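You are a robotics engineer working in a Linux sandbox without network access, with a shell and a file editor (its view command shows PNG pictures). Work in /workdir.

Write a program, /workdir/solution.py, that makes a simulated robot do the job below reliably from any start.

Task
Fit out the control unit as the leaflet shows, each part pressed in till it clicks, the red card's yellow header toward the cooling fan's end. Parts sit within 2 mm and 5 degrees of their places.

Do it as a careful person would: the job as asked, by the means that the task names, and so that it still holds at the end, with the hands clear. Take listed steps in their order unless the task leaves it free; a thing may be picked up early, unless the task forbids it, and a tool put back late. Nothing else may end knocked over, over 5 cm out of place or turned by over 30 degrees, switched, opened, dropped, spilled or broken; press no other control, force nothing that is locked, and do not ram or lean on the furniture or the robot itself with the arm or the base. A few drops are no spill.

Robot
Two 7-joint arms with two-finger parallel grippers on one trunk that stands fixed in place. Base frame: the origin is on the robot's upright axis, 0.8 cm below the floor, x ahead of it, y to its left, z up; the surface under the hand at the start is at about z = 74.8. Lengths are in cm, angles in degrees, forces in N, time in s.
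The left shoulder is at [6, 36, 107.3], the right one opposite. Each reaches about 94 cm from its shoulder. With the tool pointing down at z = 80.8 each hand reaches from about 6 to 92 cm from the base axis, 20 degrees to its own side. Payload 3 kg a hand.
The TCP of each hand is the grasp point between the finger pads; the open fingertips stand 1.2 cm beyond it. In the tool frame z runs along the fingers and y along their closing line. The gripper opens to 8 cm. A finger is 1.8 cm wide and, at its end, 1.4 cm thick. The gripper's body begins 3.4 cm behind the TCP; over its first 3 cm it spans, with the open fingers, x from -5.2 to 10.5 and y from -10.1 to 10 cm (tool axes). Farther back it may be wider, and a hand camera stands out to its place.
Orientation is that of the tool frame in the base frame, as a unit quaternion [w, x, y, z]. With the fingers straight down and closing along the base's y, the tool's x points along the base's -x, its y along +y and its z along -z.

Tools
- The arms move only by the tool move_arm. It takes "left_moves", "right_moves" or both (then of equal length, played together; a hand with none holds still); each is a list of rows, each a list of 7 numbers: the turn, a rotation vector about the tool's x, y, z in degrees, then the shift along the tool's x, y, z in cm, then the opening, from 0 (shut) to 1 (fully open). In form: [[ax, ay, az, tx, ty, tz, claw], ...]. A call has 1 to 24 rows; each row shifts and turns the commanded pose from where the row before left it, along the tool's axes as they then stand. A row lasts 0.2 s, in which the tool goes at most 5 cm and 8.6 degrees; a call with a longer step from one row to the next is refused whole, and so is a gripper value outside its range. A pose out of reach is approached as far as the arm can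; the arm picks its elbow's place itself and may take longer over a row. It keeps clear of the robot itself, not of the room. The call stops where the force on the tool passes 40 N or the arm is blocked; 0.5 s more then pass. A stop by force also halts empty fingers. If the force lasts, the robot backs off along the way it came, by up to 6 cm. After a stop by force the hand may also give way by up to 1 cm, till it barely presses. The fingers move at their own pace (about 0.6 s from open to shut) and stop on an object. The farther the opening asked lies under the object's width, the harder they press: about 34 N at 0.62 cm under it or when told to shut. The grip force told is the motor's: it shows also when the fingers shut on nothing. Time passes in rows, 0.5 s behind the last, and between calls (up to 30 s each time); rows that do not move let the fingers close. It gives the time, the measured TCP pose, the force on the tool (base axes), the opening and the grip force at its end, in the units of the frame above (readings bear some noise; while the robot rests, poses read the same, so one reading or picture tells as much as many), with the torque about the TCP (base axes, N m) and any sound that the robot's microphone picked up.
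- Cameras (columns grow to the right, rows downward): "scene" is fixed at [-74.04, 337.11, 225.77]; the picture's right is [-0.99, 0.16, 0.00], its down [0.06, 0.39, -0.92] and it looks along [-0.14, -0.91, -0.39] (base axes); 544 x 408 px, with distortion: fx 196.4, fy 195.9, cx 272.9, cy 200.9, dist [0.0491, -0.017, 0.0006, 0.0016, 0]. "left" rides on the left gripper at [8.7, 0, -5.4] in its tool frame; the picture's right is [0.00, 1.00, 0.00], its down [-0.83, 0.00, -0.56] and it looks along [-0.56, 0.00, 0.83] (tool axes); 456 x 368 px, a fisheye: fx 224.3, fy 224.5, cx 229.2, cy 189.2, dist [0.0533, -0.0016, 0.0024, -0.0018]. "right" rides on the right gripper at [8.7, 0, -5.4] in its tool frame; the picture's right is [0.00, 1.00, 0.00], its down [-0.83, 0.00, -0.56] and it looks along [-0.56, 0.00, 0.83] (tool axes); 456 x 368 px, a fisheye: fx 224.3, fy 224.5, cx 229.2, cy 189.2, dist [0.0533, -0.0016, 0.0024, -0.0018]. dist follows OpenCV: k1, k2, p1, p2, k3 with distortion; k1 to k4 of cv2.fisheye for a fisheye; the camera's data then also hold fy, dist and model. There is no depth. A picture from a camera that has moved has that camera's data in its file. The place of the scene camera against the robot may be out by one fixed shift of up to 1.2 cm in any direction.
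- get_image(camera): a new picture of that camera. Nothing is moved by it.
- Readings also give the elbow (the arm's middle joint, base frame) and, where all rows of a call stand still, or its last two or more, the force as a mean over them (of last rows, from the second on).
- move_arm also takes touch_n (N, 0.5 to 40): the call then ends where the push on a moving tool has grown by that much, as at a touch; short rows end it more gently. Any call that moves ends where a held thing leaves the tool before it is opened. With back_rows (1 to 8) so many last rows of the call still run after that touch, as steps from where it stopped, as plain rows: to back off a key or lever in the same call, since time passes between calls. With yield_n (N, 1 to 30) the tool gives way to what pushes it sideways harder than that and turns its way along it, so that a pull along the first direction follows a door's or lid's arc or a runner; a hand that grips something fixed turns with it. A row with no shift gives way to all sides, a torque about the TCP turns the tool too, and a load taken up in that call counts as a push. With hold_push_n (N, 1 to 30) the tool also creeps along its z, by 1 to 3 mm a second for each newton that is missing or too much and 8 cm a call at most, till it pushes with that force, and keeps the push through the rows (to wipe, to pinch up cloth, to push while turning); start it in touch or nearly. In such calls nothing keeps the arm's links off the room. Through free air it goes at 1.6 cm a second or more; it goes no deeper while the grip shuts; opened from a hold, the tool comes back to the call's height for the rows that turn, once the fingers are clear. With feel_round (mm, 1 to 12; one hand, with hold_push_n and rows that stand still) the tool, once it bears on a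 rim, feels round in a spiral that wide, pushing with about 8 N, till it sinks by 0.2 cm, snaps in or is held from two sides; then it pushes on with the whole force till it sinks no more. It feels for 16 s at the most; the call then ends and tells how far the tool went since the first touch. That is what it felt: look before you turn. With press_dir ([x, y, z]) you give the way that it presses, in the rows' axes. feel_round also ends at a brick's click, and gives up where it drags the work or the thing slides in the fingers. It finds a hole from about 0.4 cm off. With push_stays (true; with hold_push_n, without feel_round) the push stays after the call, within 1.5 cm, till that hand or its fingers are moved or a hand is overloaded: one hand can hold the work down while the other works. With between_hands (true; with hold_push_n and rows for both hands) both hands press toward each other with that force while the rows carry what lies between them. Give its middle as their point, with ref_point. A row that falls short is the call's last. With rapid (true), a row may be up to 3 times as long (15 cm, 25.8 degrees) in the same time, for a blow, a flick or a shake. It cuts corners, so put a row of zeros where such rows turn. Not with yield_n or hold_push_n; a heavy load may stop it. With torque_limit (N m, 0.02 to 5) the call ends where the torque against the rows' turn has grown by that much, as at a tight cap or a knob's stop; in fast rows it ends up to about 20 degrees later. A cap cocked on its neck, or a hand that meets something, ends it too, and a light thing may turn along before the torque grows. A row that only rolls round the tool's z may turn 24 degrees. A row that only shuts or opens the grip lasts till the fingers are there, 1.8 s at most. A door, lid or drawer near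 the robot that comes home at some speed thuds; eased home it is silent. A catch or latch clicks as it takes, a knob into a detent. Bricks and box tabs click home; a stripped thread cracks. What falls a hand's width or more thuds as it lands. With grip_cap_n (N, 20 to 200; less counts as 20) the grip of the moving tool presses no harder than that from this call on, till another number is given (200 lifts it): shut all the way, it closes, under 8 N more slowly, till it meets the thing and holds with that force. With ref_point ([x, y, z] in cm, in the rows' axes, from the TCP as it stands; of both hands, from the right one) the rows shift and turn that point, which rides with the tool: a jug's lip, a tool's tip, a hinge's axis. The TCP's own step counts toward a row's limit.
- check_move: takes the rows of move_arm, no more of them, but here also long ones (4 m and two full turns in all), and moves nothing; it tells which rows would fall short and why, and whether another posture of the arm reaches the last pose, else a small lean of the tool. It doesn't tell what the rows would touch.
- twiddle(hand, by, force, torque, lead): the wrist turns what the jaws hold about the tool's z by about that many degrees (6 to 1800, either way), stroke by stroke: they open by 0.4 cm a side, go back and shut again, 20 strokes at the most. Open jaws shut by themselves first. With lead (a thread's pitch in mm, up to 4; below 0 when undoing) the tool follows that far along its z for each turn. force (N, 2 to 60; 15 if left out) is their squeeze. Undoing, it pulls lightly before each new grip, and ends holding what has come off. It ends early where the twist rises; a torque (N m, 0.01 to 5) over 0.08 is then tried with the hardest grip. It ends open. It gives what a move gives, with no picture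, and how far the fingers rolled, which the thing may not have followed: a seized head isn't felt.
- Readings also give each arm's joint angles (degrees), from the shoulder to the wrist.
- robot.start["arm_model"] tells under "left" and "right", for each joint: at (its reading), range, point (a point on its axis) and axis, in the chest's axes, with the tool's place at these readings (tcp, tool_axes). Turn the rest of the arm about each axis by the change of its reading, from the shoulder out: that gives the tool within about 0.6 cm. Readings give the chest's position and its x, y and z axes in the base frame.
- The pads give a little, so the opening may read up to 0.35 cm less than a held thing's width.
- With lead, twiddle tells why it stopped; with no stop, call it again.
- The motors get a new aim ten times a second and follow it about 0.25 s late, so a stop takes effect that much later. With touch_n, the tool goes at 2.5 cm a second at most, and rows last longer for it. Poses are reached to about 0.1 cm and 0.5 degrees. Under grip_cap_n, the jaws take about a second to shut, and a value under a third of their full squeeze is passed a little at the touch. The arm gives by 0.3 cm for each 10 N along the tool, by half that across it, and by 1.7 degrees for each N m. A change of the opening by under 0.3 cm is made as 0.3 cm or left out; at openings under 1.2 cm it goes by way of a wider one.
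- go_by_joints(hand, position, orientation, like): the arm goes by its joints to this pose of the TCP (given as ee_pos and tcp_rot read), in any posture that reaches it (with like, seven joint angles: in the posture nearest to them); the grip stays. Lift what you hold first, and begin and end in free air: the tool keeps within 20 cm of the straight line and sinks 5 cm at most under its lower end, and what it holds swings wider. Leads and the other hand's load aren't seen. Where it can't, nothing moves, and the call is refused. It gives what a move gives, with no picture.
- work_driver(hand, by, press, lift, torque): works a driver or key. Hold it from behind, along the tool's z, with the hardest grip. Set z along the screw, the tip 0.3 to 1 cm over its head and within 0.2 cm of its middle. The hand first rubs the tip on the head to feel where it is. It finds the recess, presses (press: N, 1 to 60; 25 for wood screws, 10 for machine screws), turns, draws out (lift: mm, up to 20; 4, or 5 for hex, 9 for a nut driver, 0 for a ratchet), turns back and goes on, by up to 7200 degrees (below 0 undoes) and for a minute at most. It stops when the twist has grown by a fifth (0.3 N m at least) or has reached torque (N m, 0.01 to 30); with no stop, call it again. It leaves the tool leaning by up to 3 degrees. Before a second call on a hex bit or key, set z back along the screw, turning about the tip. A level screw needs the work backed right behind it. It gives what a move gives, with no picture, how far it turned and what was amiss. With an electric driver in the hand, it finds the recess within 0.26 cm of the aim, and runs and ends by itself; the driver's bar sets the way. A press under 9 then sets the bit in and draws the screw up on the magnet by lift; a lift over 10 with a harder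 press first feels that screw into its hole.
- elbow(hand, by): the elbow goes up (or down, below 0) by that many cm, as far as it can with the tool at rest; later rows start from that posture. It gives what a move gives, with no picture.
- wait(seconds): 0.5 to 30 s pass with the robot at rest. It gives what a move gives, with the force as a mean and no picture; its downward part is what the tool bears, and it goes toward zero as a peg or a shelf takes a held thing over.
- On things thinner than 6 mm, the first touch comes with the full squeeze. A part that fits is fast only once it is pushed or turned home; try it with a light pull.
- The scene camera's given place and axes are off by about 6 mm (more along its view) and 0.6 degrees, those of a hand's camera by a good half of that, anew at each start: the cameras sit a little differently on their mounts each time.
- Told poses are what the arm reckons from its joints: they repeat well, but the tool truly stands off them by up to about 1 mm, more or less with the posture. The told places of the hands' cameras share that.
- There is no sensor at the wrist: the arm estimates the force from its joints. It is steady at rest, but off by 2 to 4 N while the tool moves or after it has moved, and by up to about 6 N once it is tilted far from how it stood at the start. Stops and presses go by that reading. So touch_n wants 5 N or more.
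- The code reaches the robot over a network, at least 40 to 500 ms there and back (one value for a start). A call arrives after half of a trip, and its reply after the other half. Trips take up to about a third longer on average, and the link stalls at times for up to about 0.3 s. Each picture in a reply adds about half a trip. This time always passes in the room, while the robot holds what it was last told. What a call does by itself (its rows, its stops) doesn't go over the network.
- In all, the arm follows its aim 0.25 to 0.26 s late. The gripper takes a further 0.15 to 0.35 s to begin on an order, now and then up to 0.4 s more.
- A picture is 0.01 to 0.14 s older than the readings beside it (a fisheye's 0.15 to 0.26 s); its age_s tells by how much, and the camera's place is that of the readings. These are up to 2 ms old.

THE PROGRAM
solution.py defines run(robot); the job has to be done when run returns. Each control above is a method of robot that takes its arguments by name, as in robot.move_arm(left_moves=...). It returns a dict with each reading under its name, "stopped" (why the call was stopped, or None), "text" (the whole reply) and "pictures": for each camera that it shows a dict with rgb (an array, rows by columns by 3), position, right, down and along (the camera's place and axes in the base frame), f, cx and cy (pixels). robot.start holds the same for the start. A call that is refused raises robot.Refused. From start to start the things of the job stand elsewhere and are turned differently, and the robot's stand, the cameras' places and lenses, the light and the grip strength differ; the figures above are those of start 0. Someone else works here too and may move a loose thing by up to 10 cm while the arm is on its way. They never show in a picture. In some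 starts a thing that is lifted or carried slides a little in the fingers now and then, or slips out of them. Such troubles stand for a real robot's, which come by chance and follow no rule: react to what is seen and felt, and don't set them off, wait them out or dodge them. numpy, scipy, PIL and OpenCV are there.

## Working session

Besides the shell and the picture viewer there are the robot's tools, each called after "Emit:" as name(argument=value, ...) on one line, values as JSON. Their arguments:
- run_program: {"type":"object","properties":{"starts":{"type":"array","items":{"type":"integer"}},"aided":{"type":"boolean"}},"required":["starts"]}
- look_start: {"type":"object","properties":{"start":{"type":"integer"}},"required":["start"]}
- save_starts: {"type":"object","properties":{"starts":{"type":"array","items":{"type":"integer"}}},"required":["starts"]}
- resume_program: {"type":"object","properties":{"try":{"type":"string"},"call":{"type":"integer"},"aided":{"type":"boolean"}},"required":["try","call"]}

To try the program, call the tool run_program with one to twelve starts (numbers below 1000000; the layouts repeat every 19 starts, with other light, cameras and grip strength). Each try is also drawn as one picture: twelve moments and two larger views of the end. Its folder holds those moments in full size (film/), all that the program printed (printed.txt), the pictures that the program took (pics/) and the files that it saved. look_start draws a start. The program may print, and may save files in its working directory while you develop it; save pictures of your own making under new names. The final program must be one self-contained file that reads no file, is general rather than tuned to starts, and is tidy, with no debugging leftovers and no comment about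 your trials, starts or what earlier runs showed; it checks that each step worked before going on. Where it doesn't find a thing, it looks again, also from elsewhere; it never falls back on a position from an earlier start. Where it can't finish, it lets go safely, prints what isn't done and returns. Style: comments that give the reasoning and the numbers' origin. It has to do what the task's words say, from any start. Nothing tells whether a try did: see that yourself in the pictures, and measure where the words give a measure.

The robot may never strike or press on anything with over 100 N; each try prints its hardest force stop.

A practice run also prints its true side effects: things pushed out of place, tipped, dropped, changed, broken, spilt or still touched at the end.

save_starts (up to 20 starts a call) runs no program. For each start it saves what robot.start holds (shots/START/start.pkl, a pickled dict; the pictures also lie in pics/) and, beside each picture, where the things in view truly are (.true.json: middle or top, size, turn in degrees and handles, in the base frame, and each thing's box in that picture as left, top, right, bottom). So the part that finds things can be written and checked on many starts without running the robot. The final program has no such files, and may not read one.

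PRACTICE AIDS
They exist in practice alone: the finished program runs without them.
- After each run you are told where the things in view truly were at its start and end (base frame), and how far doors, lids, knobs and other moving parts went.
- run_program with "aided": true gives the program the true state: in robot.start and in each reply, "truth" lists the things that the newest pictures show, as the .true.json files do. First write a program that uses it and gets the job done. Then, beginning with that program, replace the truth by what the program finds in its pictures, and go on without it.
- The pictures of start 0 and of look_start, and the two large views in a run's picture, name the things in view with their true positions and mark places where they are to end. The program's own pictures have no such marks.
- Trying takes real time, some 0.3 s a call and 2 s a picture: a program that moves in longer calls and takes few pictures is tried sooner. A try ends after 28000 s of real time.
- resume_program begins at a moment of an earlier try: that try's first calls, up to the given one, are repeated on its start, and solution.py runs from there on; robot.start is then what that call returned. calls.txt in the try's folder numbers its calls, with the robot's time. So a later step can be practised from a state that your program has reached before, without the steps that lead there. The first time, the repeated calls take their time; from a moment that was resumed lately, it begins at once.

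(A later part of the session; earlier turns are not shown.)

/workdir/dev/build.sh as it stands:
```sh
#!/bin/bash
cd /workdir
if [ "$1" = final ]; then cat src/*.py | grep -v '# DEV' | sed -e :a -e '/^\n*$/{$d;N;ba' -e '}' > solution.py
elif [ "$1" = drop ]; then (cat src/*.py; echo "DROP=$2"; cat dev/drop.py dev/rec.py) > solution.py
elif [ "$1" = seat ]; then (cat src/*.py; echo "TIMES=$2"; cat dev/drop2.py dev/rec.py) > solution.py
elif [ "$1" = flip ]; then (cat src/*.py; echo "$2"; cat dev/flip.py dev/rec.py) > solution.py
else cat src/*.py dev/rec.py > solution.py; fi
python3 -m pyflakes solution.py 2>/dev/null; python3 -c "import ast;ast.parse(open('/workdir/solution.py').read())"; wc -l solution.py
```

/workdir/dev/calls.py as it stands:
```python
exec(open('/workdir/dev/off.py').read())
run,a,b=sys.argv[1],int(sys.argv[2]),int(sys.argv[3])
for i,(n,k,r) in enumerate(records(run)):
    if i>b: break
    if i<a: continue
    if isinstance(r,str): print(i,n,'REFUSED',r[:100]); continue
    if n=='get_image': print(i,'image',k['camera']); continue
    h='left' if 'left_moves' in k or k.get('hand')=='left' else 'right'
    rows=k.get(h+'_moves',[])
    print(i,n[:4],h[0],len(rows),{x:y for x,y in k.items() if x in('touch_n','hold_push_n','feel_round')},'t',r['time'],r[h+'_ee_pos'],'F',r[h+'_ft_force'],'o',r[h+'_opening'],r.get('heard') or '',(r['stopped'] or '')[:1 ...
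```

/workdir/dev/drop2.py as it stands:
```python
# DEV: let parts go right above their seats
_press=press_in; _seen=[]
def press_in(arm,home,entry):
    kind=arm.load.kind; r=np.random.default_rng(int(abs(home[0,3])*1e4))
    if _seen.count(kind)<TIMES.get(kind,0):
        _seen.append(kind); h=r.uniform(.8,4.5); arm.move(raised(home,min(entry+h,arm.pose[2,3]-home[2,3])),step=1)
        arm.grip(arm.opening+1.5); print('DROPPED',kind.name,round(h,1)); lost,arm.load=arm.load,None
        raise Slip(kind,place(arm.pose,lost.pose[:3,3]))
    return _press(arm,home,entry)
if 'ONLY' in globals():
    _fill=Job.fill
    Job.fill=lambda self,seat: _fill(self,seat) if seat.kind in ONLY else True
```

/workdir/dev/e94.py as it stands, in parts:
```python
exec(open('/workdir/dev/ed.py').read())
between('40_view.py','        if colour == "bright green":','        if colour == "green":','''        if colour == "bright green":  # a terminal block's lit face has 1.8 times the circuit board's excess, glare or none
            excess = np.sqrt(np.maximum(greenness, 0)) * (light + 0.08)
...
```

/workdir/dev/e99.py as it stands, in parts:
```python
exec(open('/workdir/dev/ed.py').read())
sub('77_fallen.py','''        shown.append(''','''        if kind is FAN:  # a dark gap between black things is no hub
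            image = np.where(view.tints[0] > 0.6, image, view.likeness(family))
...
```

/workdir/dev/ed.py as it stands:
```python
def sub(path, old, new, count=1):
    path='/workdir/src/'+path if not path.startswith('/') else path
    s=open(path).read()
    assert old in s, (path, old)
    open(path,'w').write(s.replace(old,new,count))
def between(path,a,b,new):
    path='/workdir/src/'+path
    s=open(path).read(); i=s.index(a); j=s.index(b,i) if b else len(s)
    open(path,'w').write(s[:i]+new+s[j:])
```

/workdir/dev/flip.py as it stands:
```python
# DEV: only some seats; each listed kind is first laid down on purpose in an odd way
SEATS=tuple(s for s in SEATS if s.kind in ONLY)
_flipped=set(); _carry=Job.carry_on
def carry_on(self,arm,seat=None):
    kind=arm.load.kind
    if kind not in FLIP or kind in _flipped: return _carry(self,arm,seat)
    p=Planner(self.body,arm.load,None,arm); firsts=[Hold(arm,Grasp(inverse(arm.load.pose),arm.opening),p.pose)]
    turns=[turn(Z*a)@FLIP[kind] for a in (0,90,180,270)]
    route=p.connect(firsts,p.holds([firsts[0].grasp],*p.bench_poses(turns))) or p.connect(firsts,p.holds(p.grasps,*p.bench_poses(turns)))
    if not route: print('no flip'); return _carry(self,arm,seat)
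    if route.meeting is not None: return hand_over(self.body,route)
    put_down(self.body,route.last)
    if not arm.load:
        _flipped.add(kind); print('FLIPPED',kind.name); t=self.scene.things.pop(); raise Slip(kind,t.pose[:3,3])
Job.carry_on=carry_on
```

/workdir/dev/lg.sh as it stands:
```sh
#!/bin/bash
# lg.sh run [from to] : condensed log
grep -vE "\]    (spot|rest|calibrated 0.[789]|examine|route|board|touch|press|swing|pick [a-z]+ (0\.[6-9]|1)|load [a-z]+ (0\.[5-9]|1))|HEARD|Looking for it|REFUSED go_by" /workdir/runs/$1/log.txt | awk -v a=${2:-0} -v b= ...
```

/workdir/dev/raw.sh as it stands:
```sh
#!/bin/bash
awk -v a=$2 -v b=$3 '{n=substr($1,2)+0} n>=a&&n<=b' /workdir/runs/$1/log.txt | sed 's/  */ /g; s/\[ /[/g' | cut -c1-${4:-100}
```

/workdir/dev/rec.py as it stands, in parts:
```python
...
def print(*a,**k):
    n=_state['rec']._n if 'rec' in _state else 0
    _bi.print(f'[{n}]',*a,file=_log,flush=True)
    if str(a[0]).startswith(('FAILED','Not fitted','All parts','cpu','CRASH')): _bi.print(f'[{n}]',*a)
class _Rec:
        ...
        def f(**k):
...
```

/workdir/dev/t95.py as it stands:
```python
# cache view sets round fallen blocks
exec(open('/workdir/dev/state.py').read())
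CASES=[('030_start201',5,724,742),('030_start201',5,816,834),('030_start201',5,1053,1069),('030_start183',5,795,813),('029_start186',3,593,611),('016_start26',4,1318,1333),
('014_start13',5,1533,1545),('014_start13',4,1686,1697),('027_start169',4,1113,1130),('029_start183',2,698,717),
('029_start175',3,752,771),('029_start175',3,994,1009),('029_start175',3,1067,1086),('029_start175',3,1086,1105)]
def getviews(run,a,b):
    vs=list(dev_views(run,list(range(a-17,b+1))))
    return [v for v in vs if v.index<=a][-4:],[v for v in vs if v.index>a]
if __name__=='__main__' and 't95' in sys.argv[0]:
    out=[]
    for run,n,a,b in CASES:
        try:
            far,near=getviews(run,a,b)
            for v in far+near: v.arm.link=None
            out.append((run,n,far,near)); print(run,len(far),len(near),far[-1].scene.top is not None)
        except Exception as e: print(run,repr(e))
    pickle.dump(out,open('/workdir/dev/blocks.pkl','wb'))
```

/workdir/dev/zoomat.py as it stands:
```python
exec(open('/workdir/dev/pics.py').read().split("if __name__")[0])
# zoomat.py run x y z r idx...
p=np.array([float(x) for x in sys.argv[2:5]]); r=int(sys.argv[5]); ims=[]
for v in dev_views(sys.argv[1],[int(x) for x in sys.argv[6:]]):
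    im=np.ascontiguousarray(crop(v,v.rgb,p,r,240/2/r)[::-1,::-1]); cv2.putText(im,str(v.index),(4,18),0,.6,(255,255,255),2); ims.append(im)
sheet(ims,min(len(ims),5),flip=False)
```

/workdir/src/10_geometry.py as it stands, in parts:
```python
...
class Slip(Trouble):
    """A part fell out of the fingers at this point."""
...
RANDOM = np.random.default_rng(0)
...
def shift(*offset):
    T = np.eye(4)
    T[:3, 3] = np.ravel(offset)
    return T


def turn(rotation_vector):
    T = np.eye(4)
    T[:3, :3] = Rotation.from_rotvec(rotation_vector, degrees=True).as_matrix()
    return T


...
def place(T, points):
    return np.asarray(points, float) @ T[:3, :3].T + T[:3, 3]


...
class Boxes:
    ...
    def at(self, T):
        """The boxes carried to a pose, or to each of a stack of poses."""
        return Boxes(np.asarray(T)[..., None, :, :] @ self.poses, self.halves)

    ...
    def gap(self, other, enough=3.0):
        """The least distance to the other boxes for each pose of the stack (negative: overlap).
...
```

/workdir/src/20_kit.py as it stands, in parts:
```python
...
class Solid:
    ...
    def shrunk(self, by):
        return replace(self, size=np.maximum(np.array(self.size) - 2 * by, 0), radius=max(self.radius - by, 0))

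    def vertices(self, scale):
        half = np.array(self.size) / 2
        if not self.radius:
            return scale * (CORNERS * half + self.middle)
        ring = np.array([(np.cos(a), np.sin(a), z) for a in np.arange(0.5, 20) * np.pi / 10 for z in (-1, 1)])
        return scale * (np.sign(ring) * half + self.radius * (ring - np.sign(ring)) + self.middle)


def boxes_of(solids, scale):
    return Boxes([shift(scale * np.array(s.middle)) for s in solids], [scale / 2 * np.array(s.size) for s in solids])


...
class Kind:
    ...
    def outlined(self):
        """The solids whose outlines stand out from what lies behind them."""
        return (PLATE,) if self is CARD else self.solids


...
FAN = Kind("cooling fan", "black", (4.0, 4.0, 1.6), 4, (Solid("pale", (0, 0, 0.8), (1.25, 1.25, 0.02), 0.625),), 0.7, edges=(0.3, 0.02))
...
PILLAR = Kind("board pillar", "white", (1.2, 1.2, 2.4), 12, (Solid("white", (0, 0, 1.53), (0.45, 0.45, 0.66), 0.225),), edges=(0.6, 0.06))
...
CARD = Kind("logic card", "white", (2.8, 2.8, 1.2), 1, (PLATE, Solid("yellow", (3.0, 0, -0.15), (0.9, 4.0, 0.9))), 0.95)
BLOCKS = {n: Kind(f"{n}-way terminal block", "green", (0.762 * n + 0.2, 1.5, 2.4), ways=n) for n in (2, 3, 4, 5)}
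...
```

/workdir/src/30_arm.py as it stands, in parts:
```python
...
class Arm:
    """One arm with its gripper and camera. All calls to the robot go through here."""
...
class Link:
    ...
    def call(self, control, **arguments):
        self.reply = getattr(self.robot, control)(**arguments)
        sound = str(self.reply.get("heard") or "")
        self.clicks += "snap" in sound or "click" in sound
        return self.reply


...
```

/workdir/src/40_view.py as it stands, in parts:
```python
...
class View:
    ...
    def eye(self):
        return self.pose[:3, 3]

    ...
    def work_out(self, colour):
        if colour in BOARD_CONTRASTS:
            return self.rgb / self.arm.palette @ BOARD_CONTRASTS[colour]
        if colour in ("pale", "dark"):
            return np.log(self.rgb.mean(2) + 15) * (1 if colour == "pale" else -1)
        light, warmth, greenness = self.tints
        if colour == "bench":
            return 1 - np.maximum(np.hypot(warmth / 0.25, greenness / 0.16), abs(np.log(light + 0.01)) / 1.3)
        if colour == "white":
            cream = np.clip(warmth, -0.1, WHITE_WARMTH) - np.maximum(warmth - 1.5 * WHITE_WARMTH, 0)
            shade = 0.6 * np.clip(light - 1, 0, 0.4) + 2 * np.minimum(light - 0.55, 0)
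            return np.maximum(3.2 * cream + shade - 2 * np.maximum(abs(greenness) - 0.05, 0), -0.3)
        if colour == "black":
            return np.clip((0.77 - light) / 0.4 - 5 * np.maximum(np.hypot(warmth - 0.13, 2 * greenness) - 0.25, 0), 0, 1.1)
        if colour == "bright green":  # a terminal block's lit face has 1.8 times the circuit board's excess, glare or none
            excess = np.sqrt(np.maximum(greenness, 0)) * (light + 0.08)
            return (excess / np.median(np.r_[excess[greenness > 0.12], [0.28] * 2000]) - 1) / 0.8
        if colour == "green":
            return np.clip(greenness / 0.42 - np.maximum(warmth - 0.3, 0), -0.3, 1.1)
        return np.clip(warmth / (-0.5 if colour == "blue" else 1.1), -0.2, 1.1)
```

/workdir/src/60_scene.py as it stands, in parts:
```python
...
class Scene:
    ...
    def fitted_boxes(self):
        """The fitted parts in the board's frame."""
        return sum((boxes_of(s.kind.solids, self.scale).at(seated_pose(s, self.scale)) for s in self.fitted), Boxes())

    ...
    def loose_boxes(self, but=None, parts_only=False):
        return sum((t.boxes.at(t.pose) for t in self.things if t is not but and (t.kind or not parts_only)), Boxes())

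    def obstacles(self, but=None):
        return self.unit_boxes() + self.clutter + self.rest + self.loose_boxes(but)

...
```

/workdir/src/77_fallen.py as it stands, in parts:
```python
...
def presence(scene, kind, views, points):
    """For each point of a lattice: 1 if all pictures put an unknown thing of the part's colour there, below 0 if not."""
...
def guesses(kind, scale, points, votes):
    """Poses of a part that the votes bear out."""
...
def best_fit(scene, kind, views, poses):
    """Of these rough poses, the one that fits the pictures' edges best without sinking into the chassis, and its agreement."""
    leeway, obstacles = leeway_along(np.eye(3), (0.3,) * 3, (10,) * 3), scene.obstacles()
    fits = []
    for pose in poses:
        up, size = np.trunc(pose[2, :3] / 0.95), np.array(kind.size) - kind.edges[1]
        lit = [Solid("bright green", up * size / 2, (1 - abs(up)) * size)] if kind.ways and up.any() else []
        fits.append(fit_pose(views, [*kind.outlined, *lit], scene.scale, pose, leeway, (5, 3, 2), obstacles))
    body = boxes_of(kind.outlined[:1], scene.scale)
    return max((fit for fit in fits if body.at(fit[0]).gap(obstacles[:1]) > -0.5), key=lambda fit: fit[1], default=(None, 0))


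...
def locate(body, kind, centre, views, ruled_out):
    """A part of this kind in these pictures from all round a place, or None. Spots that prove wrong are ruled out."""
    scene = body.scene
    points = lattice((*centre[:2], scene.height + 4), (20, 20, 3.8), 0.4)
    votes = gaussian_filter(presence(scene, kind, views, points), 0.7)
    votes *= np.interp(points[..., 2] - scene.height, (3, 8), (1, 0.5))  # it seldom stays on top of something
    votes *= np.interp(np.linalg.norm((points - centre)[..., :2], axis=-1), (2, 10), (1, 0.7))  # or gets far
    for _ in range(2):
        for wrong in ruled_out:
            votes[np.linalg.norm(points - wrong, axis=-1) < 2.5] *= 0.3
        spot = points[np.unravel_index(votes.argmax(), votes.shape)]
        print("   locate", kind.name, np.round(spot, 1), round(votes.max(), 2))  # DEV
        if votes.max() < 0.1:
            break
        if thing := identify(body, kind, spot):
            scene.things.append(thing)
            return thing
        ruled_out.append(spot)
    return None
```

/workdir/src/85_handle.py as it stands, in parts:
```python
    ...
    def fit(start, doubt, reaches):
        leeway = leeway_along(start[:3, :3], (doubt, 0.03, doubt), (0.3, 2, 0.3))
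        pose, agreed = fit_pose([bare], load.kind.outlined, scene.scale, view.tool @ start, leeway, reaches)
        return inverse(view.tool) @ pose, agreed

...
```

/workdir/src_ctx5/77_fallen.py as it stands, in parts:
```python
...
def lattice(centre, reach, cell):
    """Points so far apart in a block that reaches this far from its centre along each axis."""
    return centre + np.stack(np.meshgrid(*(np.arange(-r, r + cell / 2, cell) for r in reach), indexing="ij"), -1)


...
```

Emit:
run_program(starts=[200,201], aided=true)

```text
start 200: the program ran to its end; ended at 1677 s after 752 calls; force stops 0; side effects: cu pillar2 on the floor; picture: runs/032_start200/film.png
truly, at the start (base frame, cm): control chassis middle [68.4, 14.2, 75.2], turned -89.0 degrees; plug-in relay middle [87.0, 31.8, 74.2], turned -14.0 degrees; plug-in relay middle [75.9, 33.0, 74.2], turned 88.0 degrees; plug-in relay middle [62.9, 60.4, 74.2], turned 11.0 degrees; cartridge fuse middle [82.7, 9.3, 73.8], turned -94.0 degrees; cartridge fuse middle [72.8, 40.9, 73.8], turned 58.0 degrees; cartridge fuse middle [52.2, 46.7, 73.8], turned -77.0 degrees; three-way terminal block middle [50.0, 17.8, 74.0], turned 5.0 degrees; five-way terminal block middle [48.0, -0.7, 74.0], turned -82.0 degrees; two-way terminal block middle [65.5, 37.3, 74.0], turned 39.0 degrees; four-way terminal block middle [54.9, 18.4, 74.0], turned -160.0 degrees; encoder module middle [89.9, -22.9, 74.0], turned 90.0 degrees; cooling fan middle [77.8, -12.9, 74.0], turned 76.0 degrees; board pillar middle [49.7, 30.0, 73.8], turned -37.0 degrees; board pillar middle [55.0, 12.9, 73.8], turned 116.0 degrees; board pillar middle [47.9, 10.5, 73.8], turned 98.0 degrees
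truly, at the end (base frame, cm): control chassis middle [68.4, 14.2, 75.2], turned -89.0 degrees; plug-in relay middle [87.0, 31.8, 74.2], turned -14.0 degrees; plug-in relay middle [75.9, 33.0, 74.2], turned 88.0 degrees; cartridge fuse middle [53.9, 3.2, 73.8], turned -150.0 degrees; three-way terminal block middle [50.0, 17.8, 74.0], turned 5.0 degrees; five-way terminal block middle [61.8, 18.0, 76.1], turned -89.0 degrees; two-way terminal block middle [61.9, 11.3, 76.1], turned -90.0 degrees; four-way terminal block middle [54.9, 18.4, 74.0], turned -160.0 degrees; encoder module middle [74.3, 12.3, 76.9], turned -89.0 degrees; cooling fan middle [74.2, 4.7, 77.5], turned -179.0 degrees; board pillar middle [49.7, 30.0, 73.8], turned -37.0 degrees; board pillar middle [47.9, 10.5, 73.8], turned 98.0 degrees; board pillar middle [71.6, -8.6, 73.8], turned -162.0 degrees; logic card middle [56.2, -10.5, 74.0], turned -73.0 degrees; ear plug tub middle [52.3, -88.0, 75.6], turned -89.0 degrees; lens cleaner bottle middle [60.3, -91.9, 76.6], turned -89.0 degrees
[752] All parts are fitted.
[752] cpu 106 time 1676.9

start 201: the program ran to its end; ended at 2805 s after 1484 calls; force stops 0; side effects: none; picture: runs/032_start201/film.png
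truly, at the start (base frame, cm): control chassis middle [59.5, -2.6, 75.8], turned -71.0 degrees; plug-in relay middle [62.4, 30.9, 74.7], turned 40.0 degrees; plug-in relay middle [60.2, 46.7, 74.7], turned 129.0 degrees; plug-in relay middle [63.1, 24.3, 74.7], turned 172.0 degrees; cartridge fuse middle [38.9, 1.8, 74.2], turned 136.0 degrees; cartridge fuse middle [40.8, 14.7, 74.2], turned 107.0 degrees; cartridge fuse middle [39.8, 35.8, 74.2], turned 98.0 degrees; three-way terminal block middle [68.7, 30.5, 74.4], turned 81.0 degrees; five-way terminal block middle [37.0, 8.0, 74.4], turned -103.0 degrees; two-way terminal block middle [43.1, 28.9, 74.4], turned 22.0 degrees; four-way terminal block middle [51.1, 27.3, 74.4], turned -29.0 degrees; encoder module middle [53.9, -35.3, 74.4], turned -14.0 degrees; cooling fan middle [38.2, -14.0, 74.5], turned 16.0 degrees; board pillar middle [46.0, 34.0, 74.3], turned -81.0 degrees; board pillar middle [34.7, -4.0, 74.3], turned -35.0 degrees; board pillar middle [41.7, 21.2, 74.3], turned 132.0 degrees
truly, at the end (base frame, cm): control chassis middle [59.5, -2.6, 75.8], turned -71.0 degrees; plug-in relay middle [62.4, 30.9, 74.7], turned 40.0 degrees; plug-in relay middle [60.2, 46.7, 74.7], turned 129.0 degrees; plug-in relay middle [63.1, 24.3, 74.7], turned 172.0 degrees; cartridge fuse middle [44.7, -15.0, 74.2], turned 0.0 degrees; cartridge fuse middle [40.8, 14.7, 74.2], turned 107.0 degrees; cartridge fuse middle [39.8, 35.8, 74.2], turned 98.0 degrees; three-way terminal block middle [68.7, 30.5, 74.4], turned 81.0 degrees; five-way terminal block middle [51.3, -1.0, 76.8], turned -71.0 degrees; two-way terminal block middle [54.0, -7.9, 76.9], turned -71.0 degrees; four-way terminal block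 middle [51.1, 27.3, 74.4], turned -29.0 degrees; encoder module middle [66.4, -2.5, 77.7], turned -72.0 degrees; cooling fan middle [69.0, -10.6, 78.3], turned -161.0 degrees; board pillar middle [46.0, 34.0, 74.3], turned -81.0 degrees; board pillar middle [34.7, -4.0, 74.3], turned -35.0 degrees; board pillar middle [41.7, 21.2, 74.3], turned 132.0 degrees
[1484] Not fitted: 2-way terminal block
[1484] cpu 316 time 2804.7
```

```bash
cd /workdir && for s in 200 201; do echo "== $s"; dev/lg.sh 032_start$s 0 760; done; dev/raw.sh 032_start200 0 760 | grep -v "examine\|board \[0-9]\|rest\|spot" | grep -n -i "pillar\|pick\|route" | cut -c1-100 | head -40
```

```text
== 200
ok|ok|ok|ok|[142] DROPPED cooling fan 4.1|[157] locate cooling fan [74.2 4.7 78.3] 0.59|[174] located [74.3 4.64 77.62] [-0. -0. 1.] 0.8|[177] pick left 0.58 [-0.03 -0.01 -0. -0. -0. 0.55] 0.2|[214] DROPPED cooling fan 4.2|[227] locate cooling fan [74.3 4.7 78.3] 0.62|[246] located [74.31 4.66 77.63] [-0. 0. 1.] 0.76|[249] pick left 0.57 [-0.04 -0.02 -0. 0. -0. -0.46] 0.1|[286] DROPPED cooling fan 2.9|[301] locate cooling fan [74.3 4.6 78.3] 0.61|[321] located [74.28 4.64 77.62] [-0.01 0. 1. ] 0.8|[326] pick left 0.57 [-0.01 -0.01 -0. 0.01 -0. -1.62] 0.2|ok|ok|ok|ok|ok|ok|ok|[399] DROPPED 5-way blk 3.2|[412] locate 5-way blk [61.8 19.1 77.5] 0.44|[427] located [61.81 17.99 76.31] [-0.02 -0.03 1. ] 0.73|[465] DROPPED 5-way blk 2.9|[478] locate 5-way blk [54.2 3.9 75.1] 0.59|[496] locate 5-way blk [61.8 16.7 77.5] 0.44|[514] located [61.9 17.95 76.35] [-0. 0.06 1. ] 0.71|ok|[587] DROPPED 2-way blk 2.5|[604] locate 2-way blk [60.6 8. 76.3] 0.9|[624] located [60.93 7.92 75.55] [-0. 1. -0.01] 0.86|[674] DROPPED 2-way blk 1.9|ok|ok|[752] All parts are fitted.|[752] cpu 106 time 1676.9|
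== 201
ok|ok|ok|[75] load right 0.39 0.98 [-0.23 0.02 0.89] [0. -2.8 -0. ]|ok|[122] DROPPED cooling fan 1.9|[135] locate cooling fan [69.3 -10.6 79.4] 0.59|[154] located [69.15 -10.6 78.42] [-0. 0. 1.] 0.81|[191] DROPPED cooling fan 1.7|[206] locate cooling fan [69.2 -10.6 79.4] 0.6|[223] located [69.25 -10.53 78.61] [0. -0.11 0.99] 0.77|[264] DROPPED cooling fan 3.4|[276] locate cooling fan [69.1 -10.6 79. ] 0.63|[291] located [69.13 -10.59 78.42] [0.01 0.01 1. ] 0.77|ok|ok|ok|ok|ok|ok|ok|[365] DROPPED 5-way blk 2.0|[380] locate 5-way blk [39.3 1.4 75.4] 0.61|[399] locate 5-way blk [51.7 -2.2 78.2] 0.3|[421] located [51.27 -1. 77. ] [-0.01 -0.04 1. ] 0.72|[463] DROPPED 5-way blk 1.2|[482] locate 5-way blk [51. 0.2 78.2] 0.2|[503] locate 5-way blk [51.8 -2.2 78.2] 0.16|[520] located [51.35 -0.94 77. ] [-0. -0.05 1. ] 0.73|[533] load left 0.23 1.0 [-0.04 0.03 0.8 ] [0. 0.1 -0. ]|ok|[599] load left 0.43 0.43 [0.03 0.03 -0.01] [-0. 0.1 0. ]|[602] DROPPED 2-way blk 2.9|[621] locate 2-way blk [39.7 1.2 75.4] 0.47|[638] located [39.3 1.45 74.24] [0.1 0.99 -0.05] 0.56|[641] pick left 0.45 [0.04 -0. 0.02 0.07 0.72 -0.04] 1.0|[647] load left 0.3 0.3 [-0.13 -0. -0.16] [-0. 0. 0.]|[651] load left 0.33 0.33 [-0.12 -0. -0.15] [-0. 0. 0.]|[692] locate 2-way blk [46.1 -14.8 75.4] 0.64|[707] located [45.74 -15.47 74.18] [-0.96 -0.25 -0.12] 0.46|[711] pick left 0.15 [0.01 -0.02 -0.03 0.01 0. 0. ] 0.6|[711] the 2-way blk is no longer where it was.|
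5:[70] pick left 1.0 [0. -0. 0.01 0.43 0. -0. ] 2.7
7:[76] route left left False 1.3 155.4
9:[93] pick right 0.79 [0. -0.18 0.04 -0.04 -0. -0. ] 4.1
11:[99] route right left True 1.8 204.6
12:[109] route left left True 0.0 234.4
19:[130] pick right 1.0 [0.05 -0.03 0. 0. 0. -0.14] 0.6
21:[136] route right right True 0.5 295.0
28:[177] pick left 0.58 [-0.03 -0.01 -0. -0. -0. 0.55] 0.2
30:[183] route left left False 2.4 400.1
32:[202] pick left 0.92 [0.01 0.01 0. 0. 0. -0.04] 0.0
34:[208] route left left True 0.7 457.2
41:[249] pick left 0.57 [-0.04 -0.02 -0. 0. -0. -0.46] 0.1
43:[255] route left left False 2.4 559.4
45:[274] pick left 0.93 [-0. 0.01 0. 0. 0. -0. ] 0.0
47:[280] route left left True 0.7 617.6
54:[326] pick left 0.57 [-0.01 -0.01 -0. 0.01 -0. -1.62] 0.2
56:[332] route left left False 2.3 748.2
58:[351] pick left 0.93 [-0.01 0. 0. 0. 0. 0.12] 0.0
60:[357] route left left True 0.7 807.1
69:[366] The board pillar is in.
70:[366] The board pillar is in.
71:[366] The board pillar is in.
72:[366] The board pillar is in.
75:[377] pick right 1.0 [0.04 0. -0.04 0. 0.03 0. ] 0.0
77:[383] route right left True 0.6 863.0
78:[393] route left left True 0.6 891.1
85:[430] pick left 0.67 [0.02 -0.02 -0. -0. -0. 0. ] 0.3
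87:[436] route left left False 2.4 970.0
89:[453] pick left 1.0 [-0.05 0.01 0. 0. 0. -0.14] 0.0
91:[459] route left left True 0.4 1019.4
99:[518] pick left 0.72 [0.02 0.03 -0. -0. 0.04 0.69] 0.2
101:[524] route left left False 2.2 1159.1
103:[540] pick left 0.95 [-0.01 0.02 0. 0. 0. 0.37] 0.0
105:[546] route left left True 0.8 1201.0
111:[564] pick left 0.92 [-0.02 0. 0. -0. 0.57 0. ] 0.0
113:[570] route left right True 0.6 1246.9
114:[580] route right right True 0.7 1276.7
121:[627] pick left 0.93 [0.03 -0. -0.03 0. -0.42 0. ] 6.5
123:[633] route left left False 1.6 1396.6
125:[651] pick left 1.0 [0. 0. -0.02 0. -0.02 -0. ] 6.2
```

```bash
cd /workdir && cat > dev/e100.py <<'EOF'
exec(open('/workdir/dev/ed.py').read())
between('40_view.py','        if colour == "bright green":','        return np.clip(warmth / (-0.5','''        greenness = greenness - 0.42 * np.maximum(warmth - 0.3, 0)  # yellow has some, too
        if colour == "bright green":  # a terminal block's lit face has 1.5 to 2 times the circuit board's excess, glare or none
            excess = np.sqrt(np.maximum(greenness, 0)) * (light + 0.08)
            return (excess / np.median(np.r_[excess[greenness > 0.12], [0.27] * 2000]) - 1) / 0.7
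        if colour == "green":
            return np.clip(greenness / 0.42, -0.3, 1.1)
''')
sub('77_fallen.py','''    body = boxes_of(kind.outlined[:1], scene.scale)
    return max((fit for fit in fits if body.at(fit[0]).gap(obstacles[:1]) > -0.5), key=lambda fit: fit[1], default=(None, 0))''',
'''    bulk = boxes_of(kind.outlined[:1], scene.scale)
    taken = obstacles[:1] + scene.fitted_boxes().at(scene.board) + scene.loose_boxes(parts_only=True)
    return max((fit for fit in fits if bulk.at(fit[0]).gap(taken) > -0.75), key=lambda fit: fit[1], default=(None, 0))''')
sub('77_fallen.py','best without sinking into the chassis, and its agreement','best where nothing else is, and its agreement')
EOF
python3 dev/e100.py; cat > dev/t102.py <<'EOF'
import os; os.environ['OMP_NUM_THREADS']=os.environ['OPENBLAS_NUM_THREADS']='1'
exec(open('/workdir/dev/t95.py').read())
C=[('030_start201',5,724,(51.3,-1,77)),('032_start201',5,380,(51.3,-1,77)),('032_start201',5,482,(51.3,-1,77)),('032_start201',2,621,(54,-7.9,76.9)),('032_start200',5,478,(61.9,17.95,76.35)),
('031_start200',2,2036,(62.38,11.1,76)),('031_start203',2,1684,(48.42,8.22,77.66)),('029_start186',3,593,(58.18,9.76,77.45)),('030_start183',5,795,(70.2,-1,77.4)),('029_start175',3,752,(63.9,8.5,78.1)),('029_start175',3,1067,(61.3,18.5,76.9))]
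for run,n,a,p in C:
    far=getviews(run,a,a)[0]; sc=far[-1].scene; p=np.array(p); kind=BLOCKS[n]
    points=lattice((*p[:2],sc.height+4),(20,20,3.8),.4)
    votes=gaussian_filter(presence(sc,kind,far,points),.7)*np.interp(points[...,2]-sc.height,(3,8),(1,.5))* np.interp(np.linalg.norm((points - p)[..., :2], axis=-1), (2, 10), (1, 0.7))
    m=np.linalg.norm(points-p,axis=-1)<3; spot=points[m][votes[m].argmax()]
    print(run,n,a,'true',votes[m].max().round(2),'false',votes[~m].max().round(2),points[~m][votes[~m].argmax()],end=' ')
    reach=max(kind.size)+1; points=lattice(spot,(reach,reach,.7*reach),reach/24); g=list(guesses(kind,sc.scale,points,presence(sc,kind,far,points))); f=best_fit(sc,kind,far,g)
    print('|',len(g),*((f[0][:3,3],f[0][2,:3],round(f[1],2)) if f[0] is not None else ()))
EOF
python3 dev/t102.py; python3 dev/calls.py 032_start200 560 720 | grep image | cut -d' ' -f1 | tr '\n' ' '
```

```text
030_start201 5 724 true 0.46 false 0.4 [52.5  -5.   75.86] | 12 [51.3  -0.96 76.98] [-0.01  0.03  1.  ] 0.86
032_start201 5 380 true 0.37 false -0.07 [ 56.1  -13.4   77.04] | 12 [51.28 -0.97 77.  ] [ 0.01 -0.01  1.  ] 0.88
032_start201 5 482 true 0.3 false -0.08 [ 55.3  -14.2   76.64] | 12 [51.34 -0.92 76.98] [ 0.01 -0.07  1.  ] 0.85
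032_start201 2 621 true 0.2 false -0.07 [51.2  -1.1  78.24] | 0
032_start200 5 478 true 0.46 false -0.05 [55.1  18.35 75.46] | 15 [61.86 17.94 76.34] [-0.01 -0.    1.  ] 0.81
031_start200 2 2036 true 0.39 false -0.03 [55.58 18.3  75.47] | 18 [62.26 11.09 76.18] [-0.03  0.91  0.41] 0.73
031_start203 2 1684 true 0.36 false -0.08 [49.62  1.82 77.41] | 6 [48.41  8.21 77.69] [ 0.02 -0.04  1.  ] 0.74
029_start186 3 593 true 0.97 false 0.29 [57.38 18.16 77.1 ] | 30 [58.13  9.77 77.43] [-0.01  1.    0.02] 0.86
030_start183 5 795 true 0.47 false 0.12 [74.2  -9.4  76.35] | 18 [70.18 -1.06 77.3 ] [-0.   -0.1   0.99] 0.82
029_start175 3 752 true 0.01 false 0.01 [69.9  -3.9  77.66] | 0
029_start175 3 1067 true -0.0 false 0.08 [64.1  11.3  78.86] | 0
561 564 570 584 593 596 599 604 609 612 615 620 624 627 633 636 644 647 651 657 671 680 683 686 691 696 699 702 708 711 718 
```

```bash
cd /workdir && python3 dev/zoomat.py 032_start200 55 12.9 73.8 70 584 593 604 671 680 683 686 691 && cp view/a.png view/b.png && python3 dev/zoomat.py 032_start201 54 -7.9 77 40 $(python3 dev/calls.py 032_start201 604 621 | grep image | cut -d' ' -f1) && python3 -c "
import cv2,numpy as np
a=cv2.imread('view/a.png');b=cv2.imread('view/b.png');b[240:,720:]=a[:,:480];cv2.imwrite('view/a.png',b)"
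```

```text
(no output)
```

View /workdir/view/a.png

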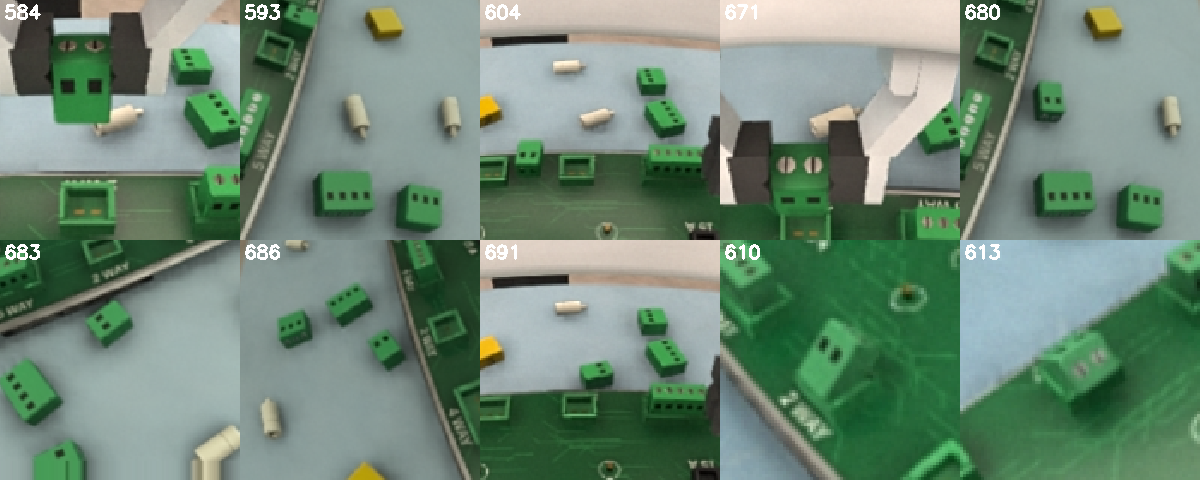

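```bash
cd /workdir && cat > dev/e101.py <<'EOF'
exec(open('/workdir/dev/ed.py').read())
between('77_fallen.py','def climb(','def best_fit','''def guesses(kind, scale, points, votes):
    """Poses of a part that the votes bear out."""
    def climb(poses, probes, tilt=0, enough=0.2):
        """Improve poses by ever smaller random steps, so that these points of the part get more votes; the best first."""
        def score(poses):
            spots = probes @ poses[:, :3, :3].transpose(0, 2, 1) + poses[:, None, :3, 3] - points[0, 0, 0]
            return map_coordinates(votes, np.moveaxis(spots, -1, 0) / np.ptp(points[:2, 0, 0, 0]), order=1, cval=-0.5).mean(1)

        poses, scores = np.array(poses), score(np.array(poses))
        for size in np.geomspace(1, 0.1, 120):
            steps = RANDOM.normal(0, size, (len(poses), 6)) * (0.3, 0.3, 0.3, tilt, tilt, 9)
            trials = poses.copy()
            trials[:, :3, 3] += steps[:, :3]
            trials[:, :3, :3] = Rotation.from_rotvec(steps[:, 3:], degrees=True).as_matrix() @ poses[:, :3, :3]
            tried = score(trials)
            poses[tried > scores], scores = trials[tried > scores], np.maximum(tried, scores)
        return poses[np.argsort(-scores)][:np.sum(scores > enough)]

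    solid, cube = kind.outlined[0], lattice(0, (0.85,) * 3, 0.425).reshape(-1, 3)
    inner = scale * (cube[np.hypot(*cube.T[:2]) < (1 if kind is PILLAR else 2)] * solid.size / 2 + solid.middle)
    middle = shift(np.average(points.reshape(-1, 3), 0, np.maximum(gaussian_filter(votes, 1), 1e-3).ravel() ** 4))
    on_face = [np.eye(4)] if kind is CARD else [np.eye(4), turn(X * 90), turn(Y * 90)]
    headings = np.array([turn(Z * yaw) for yaw in range(0, 360, 8)])
    yield from climb([middle @ turn(RANDOM.normal(0, 15, 3)) @ heading @ way for way in on_face for heading in headings], inner, 9)[:24:2]
    if kind.ways:  # often only a terminal block's upper side is brighter than the board
        for way in on_face + [turn(axis * 45) @ way for axis, way in zip((Y, X, X), on_face)]:
            upper = inner[np.trunc(cube / 0.8) @ way[2, :3] > 0.5] + 0.15 * way[2, :3]
            yield from climb(middle @ headings @ way @ shift(-upper.mean(0)), upper, enough=0.05)[:36:4]
    if kind is FAN:  # on the heat sink, its hub is the highest spot with many votes
        hub, rank = kind.extras[0].shrunk(0.25).vertices(scale), gaussian_filter(votes, 1) + 0.08 * points[..., 2]
        for pose in climb([shift(points.reshape(-1, 3)[rank.argmax()] - hub.mean(0))], hub):
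            yield from pose @ headings[:12]


''')
EOF
python3 dev/e101.py; python3 dev/t102.py | cut -d'|' -f2; grep "locate 2" runs/032_start201/log.txt | cut -c1-80 | grep "\[ *5[345]"
```

```text
 54 [51.3  -0.96 76.98] [-0.01  0.03  1.  ] 0.87
 37 [51.28 -0.97 77.  ] [ 0.01 -0.01  1.  ] 0.88
 29 [51.34 -0.93 76.98] [-0.01  0.07  1.  ] 0.84
 16 [54.07 -8.01 77.  ] [-0.74  0.02  0.67] 0.72
 54 [61.86 17.94 76.34] [-0.01 -0.    1.  ] 0.81
 54 [62.23 11.13 76.27] [-0.02  0.82 -0.58] 0.87
 38 [48.41  8.21 77.69] [ 0.02 -0.04  1.  ] 0.74
 66 [58.14  9.77 77.43] [-0.01  1.    0.02] 0.86
 54 [70.18 -1.05 77.29] [0.   0.11 0.99] 0.83
 0
 0
[768]    locate 2-way terminal block [54.6 -8.  77.8] 0.03
[928]    locate 2-way terminal block [54.7 -8.  77.8] 0.05
[1055]    locate 2-way terminal block [54.5 -8.  77.8] 0.15
[1073]    locate 2-way terminal block [54.5 -8.  77.8] 0.05
[1133]    locate 2-way terminal block [54.7 -8.  77.8] 0.04
[1296]    locate 2-way terminal block [54.6 -8.  77.8] 0.03
[1483]    locate 2-way terminal block [54.3 -8.8 77.4] 0.02
```

```bash
cd /workdir && sed -i 's/if votes.max() < 0.1:/if votes.max() < 0.05:/' src/77_fallen.py; cat dev/drop.py | cut -c1-220; for r in 030_start200 031_start200 030_start203 031_start203; do grep -B6 "way terminal block is in" runs/$r/log.txt | grep load | awk '{printf "%s ",$5}'; echo $r; done
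```

```text
# DEV: let parts go on purpose over and round the board, to practise getting them back
_dropped=set(); _insert=insert
def insert(body,hold,seat):
    sc,arm=body.scene,hold.arm
    rng=np.random.default_rng(int(abs(sc.scale)*1e6)%100000+SEATS.index(seat))
    if seat not in _dropped and rng.random()<DROP:
        _dropped.add(seat)
        for _ in range(20):
            goal=body.hover(arm.boxes(),shift(*rng.normal(0,3.5,2),0)@hold.tool)
            if np.isfinite(arm.kinematics.solve(goal[None])[1][0]): break
        trace=arm.trace
        def opening(poses,step=4.8,**o):
            rows=[row for a,b in zip([arm.pose,*poses],poses) for row in arm.rows(a,b,step)]
            if len(rows)<5: return trace(poses,step,**o)
            del arm.trace
            arm.claw=min((arm.opening+1.5)/8,1)
            for row in rows[-int(rng.integers(2,6)):]: row[6]=arm.claw
            for i in range(0,len(rows),24): arm.link.call('move_arm',**{arm.side+'_moves':rows[i:i+24]})
            lost,arm.load=arm.load,None
            print('DROP',lost.kind.name,np.round(arm.pose[:3,3],1))
            raise Slip(lost.kind,place(arm.pose,lost.pose[:3,3]))
        arm.trace=opening
        try: body.travel(arm,goal)
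        finally: arm.__dict__.pop('trace',None)
    _insert(body,hold,seat)
1.0 0.86 1.0 0.79 030_start200
1.0 0.76 1.0 0.75 031_start200
0.88 1.0 1.0 0.81 030_start203
0.87 1.0 0.93 0.86 0.88 031_start203
```

```bash
cd /workdir && cat > dev/drop.py <<'EOF'
# DEV: let parts go on purpose anywhere on their way, to practise getting them back
_trace=Arm.trace; _rng=None
def _dropping(arm,poses,step=4.8,**o):
    global _rng
    _rng=_rng or np.random.default_rng(int(abs(arm.link.robot.start['left_ee_pos'][0])*100))
    rows=[row for a,b in zip([arm.pose,*poses],poses) for row in arm.rows(a,b,step)]
    if not arm.load or len(rows)<3 or step<.4 or _rng.random()>DROP*len(rows)/12: return _trace(arm,poses,step,**o)
    n=int(_rng.integers(1,len(rows))); rows=rows[:n+3]; arm.claw=min((arm.opening+1.5)/8,1)
    for row in rows[n:]: row[6]=arm.claw
    for i in range(0,len(rows),24): arm.link.call('move_arm',**{arm.side+'_moves':rows[i:i+24]},**o)
    arm.link.call('wait',seconds=1.0); lost,arm.load=arm.load,None
    print('DROP',lost.kind.name,np.round(arm.pose[:3,3]),'tilt',round(np.degrees(np.arccos(-arm.pose[2,2]))))
    raise Slip(lost.kind,place(arm.pose,lost.pose[:3,3]))
Arm.trace=_dropping
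EOF
dev/build.sh drop 0.06
```

```text
2381 solution.py
```

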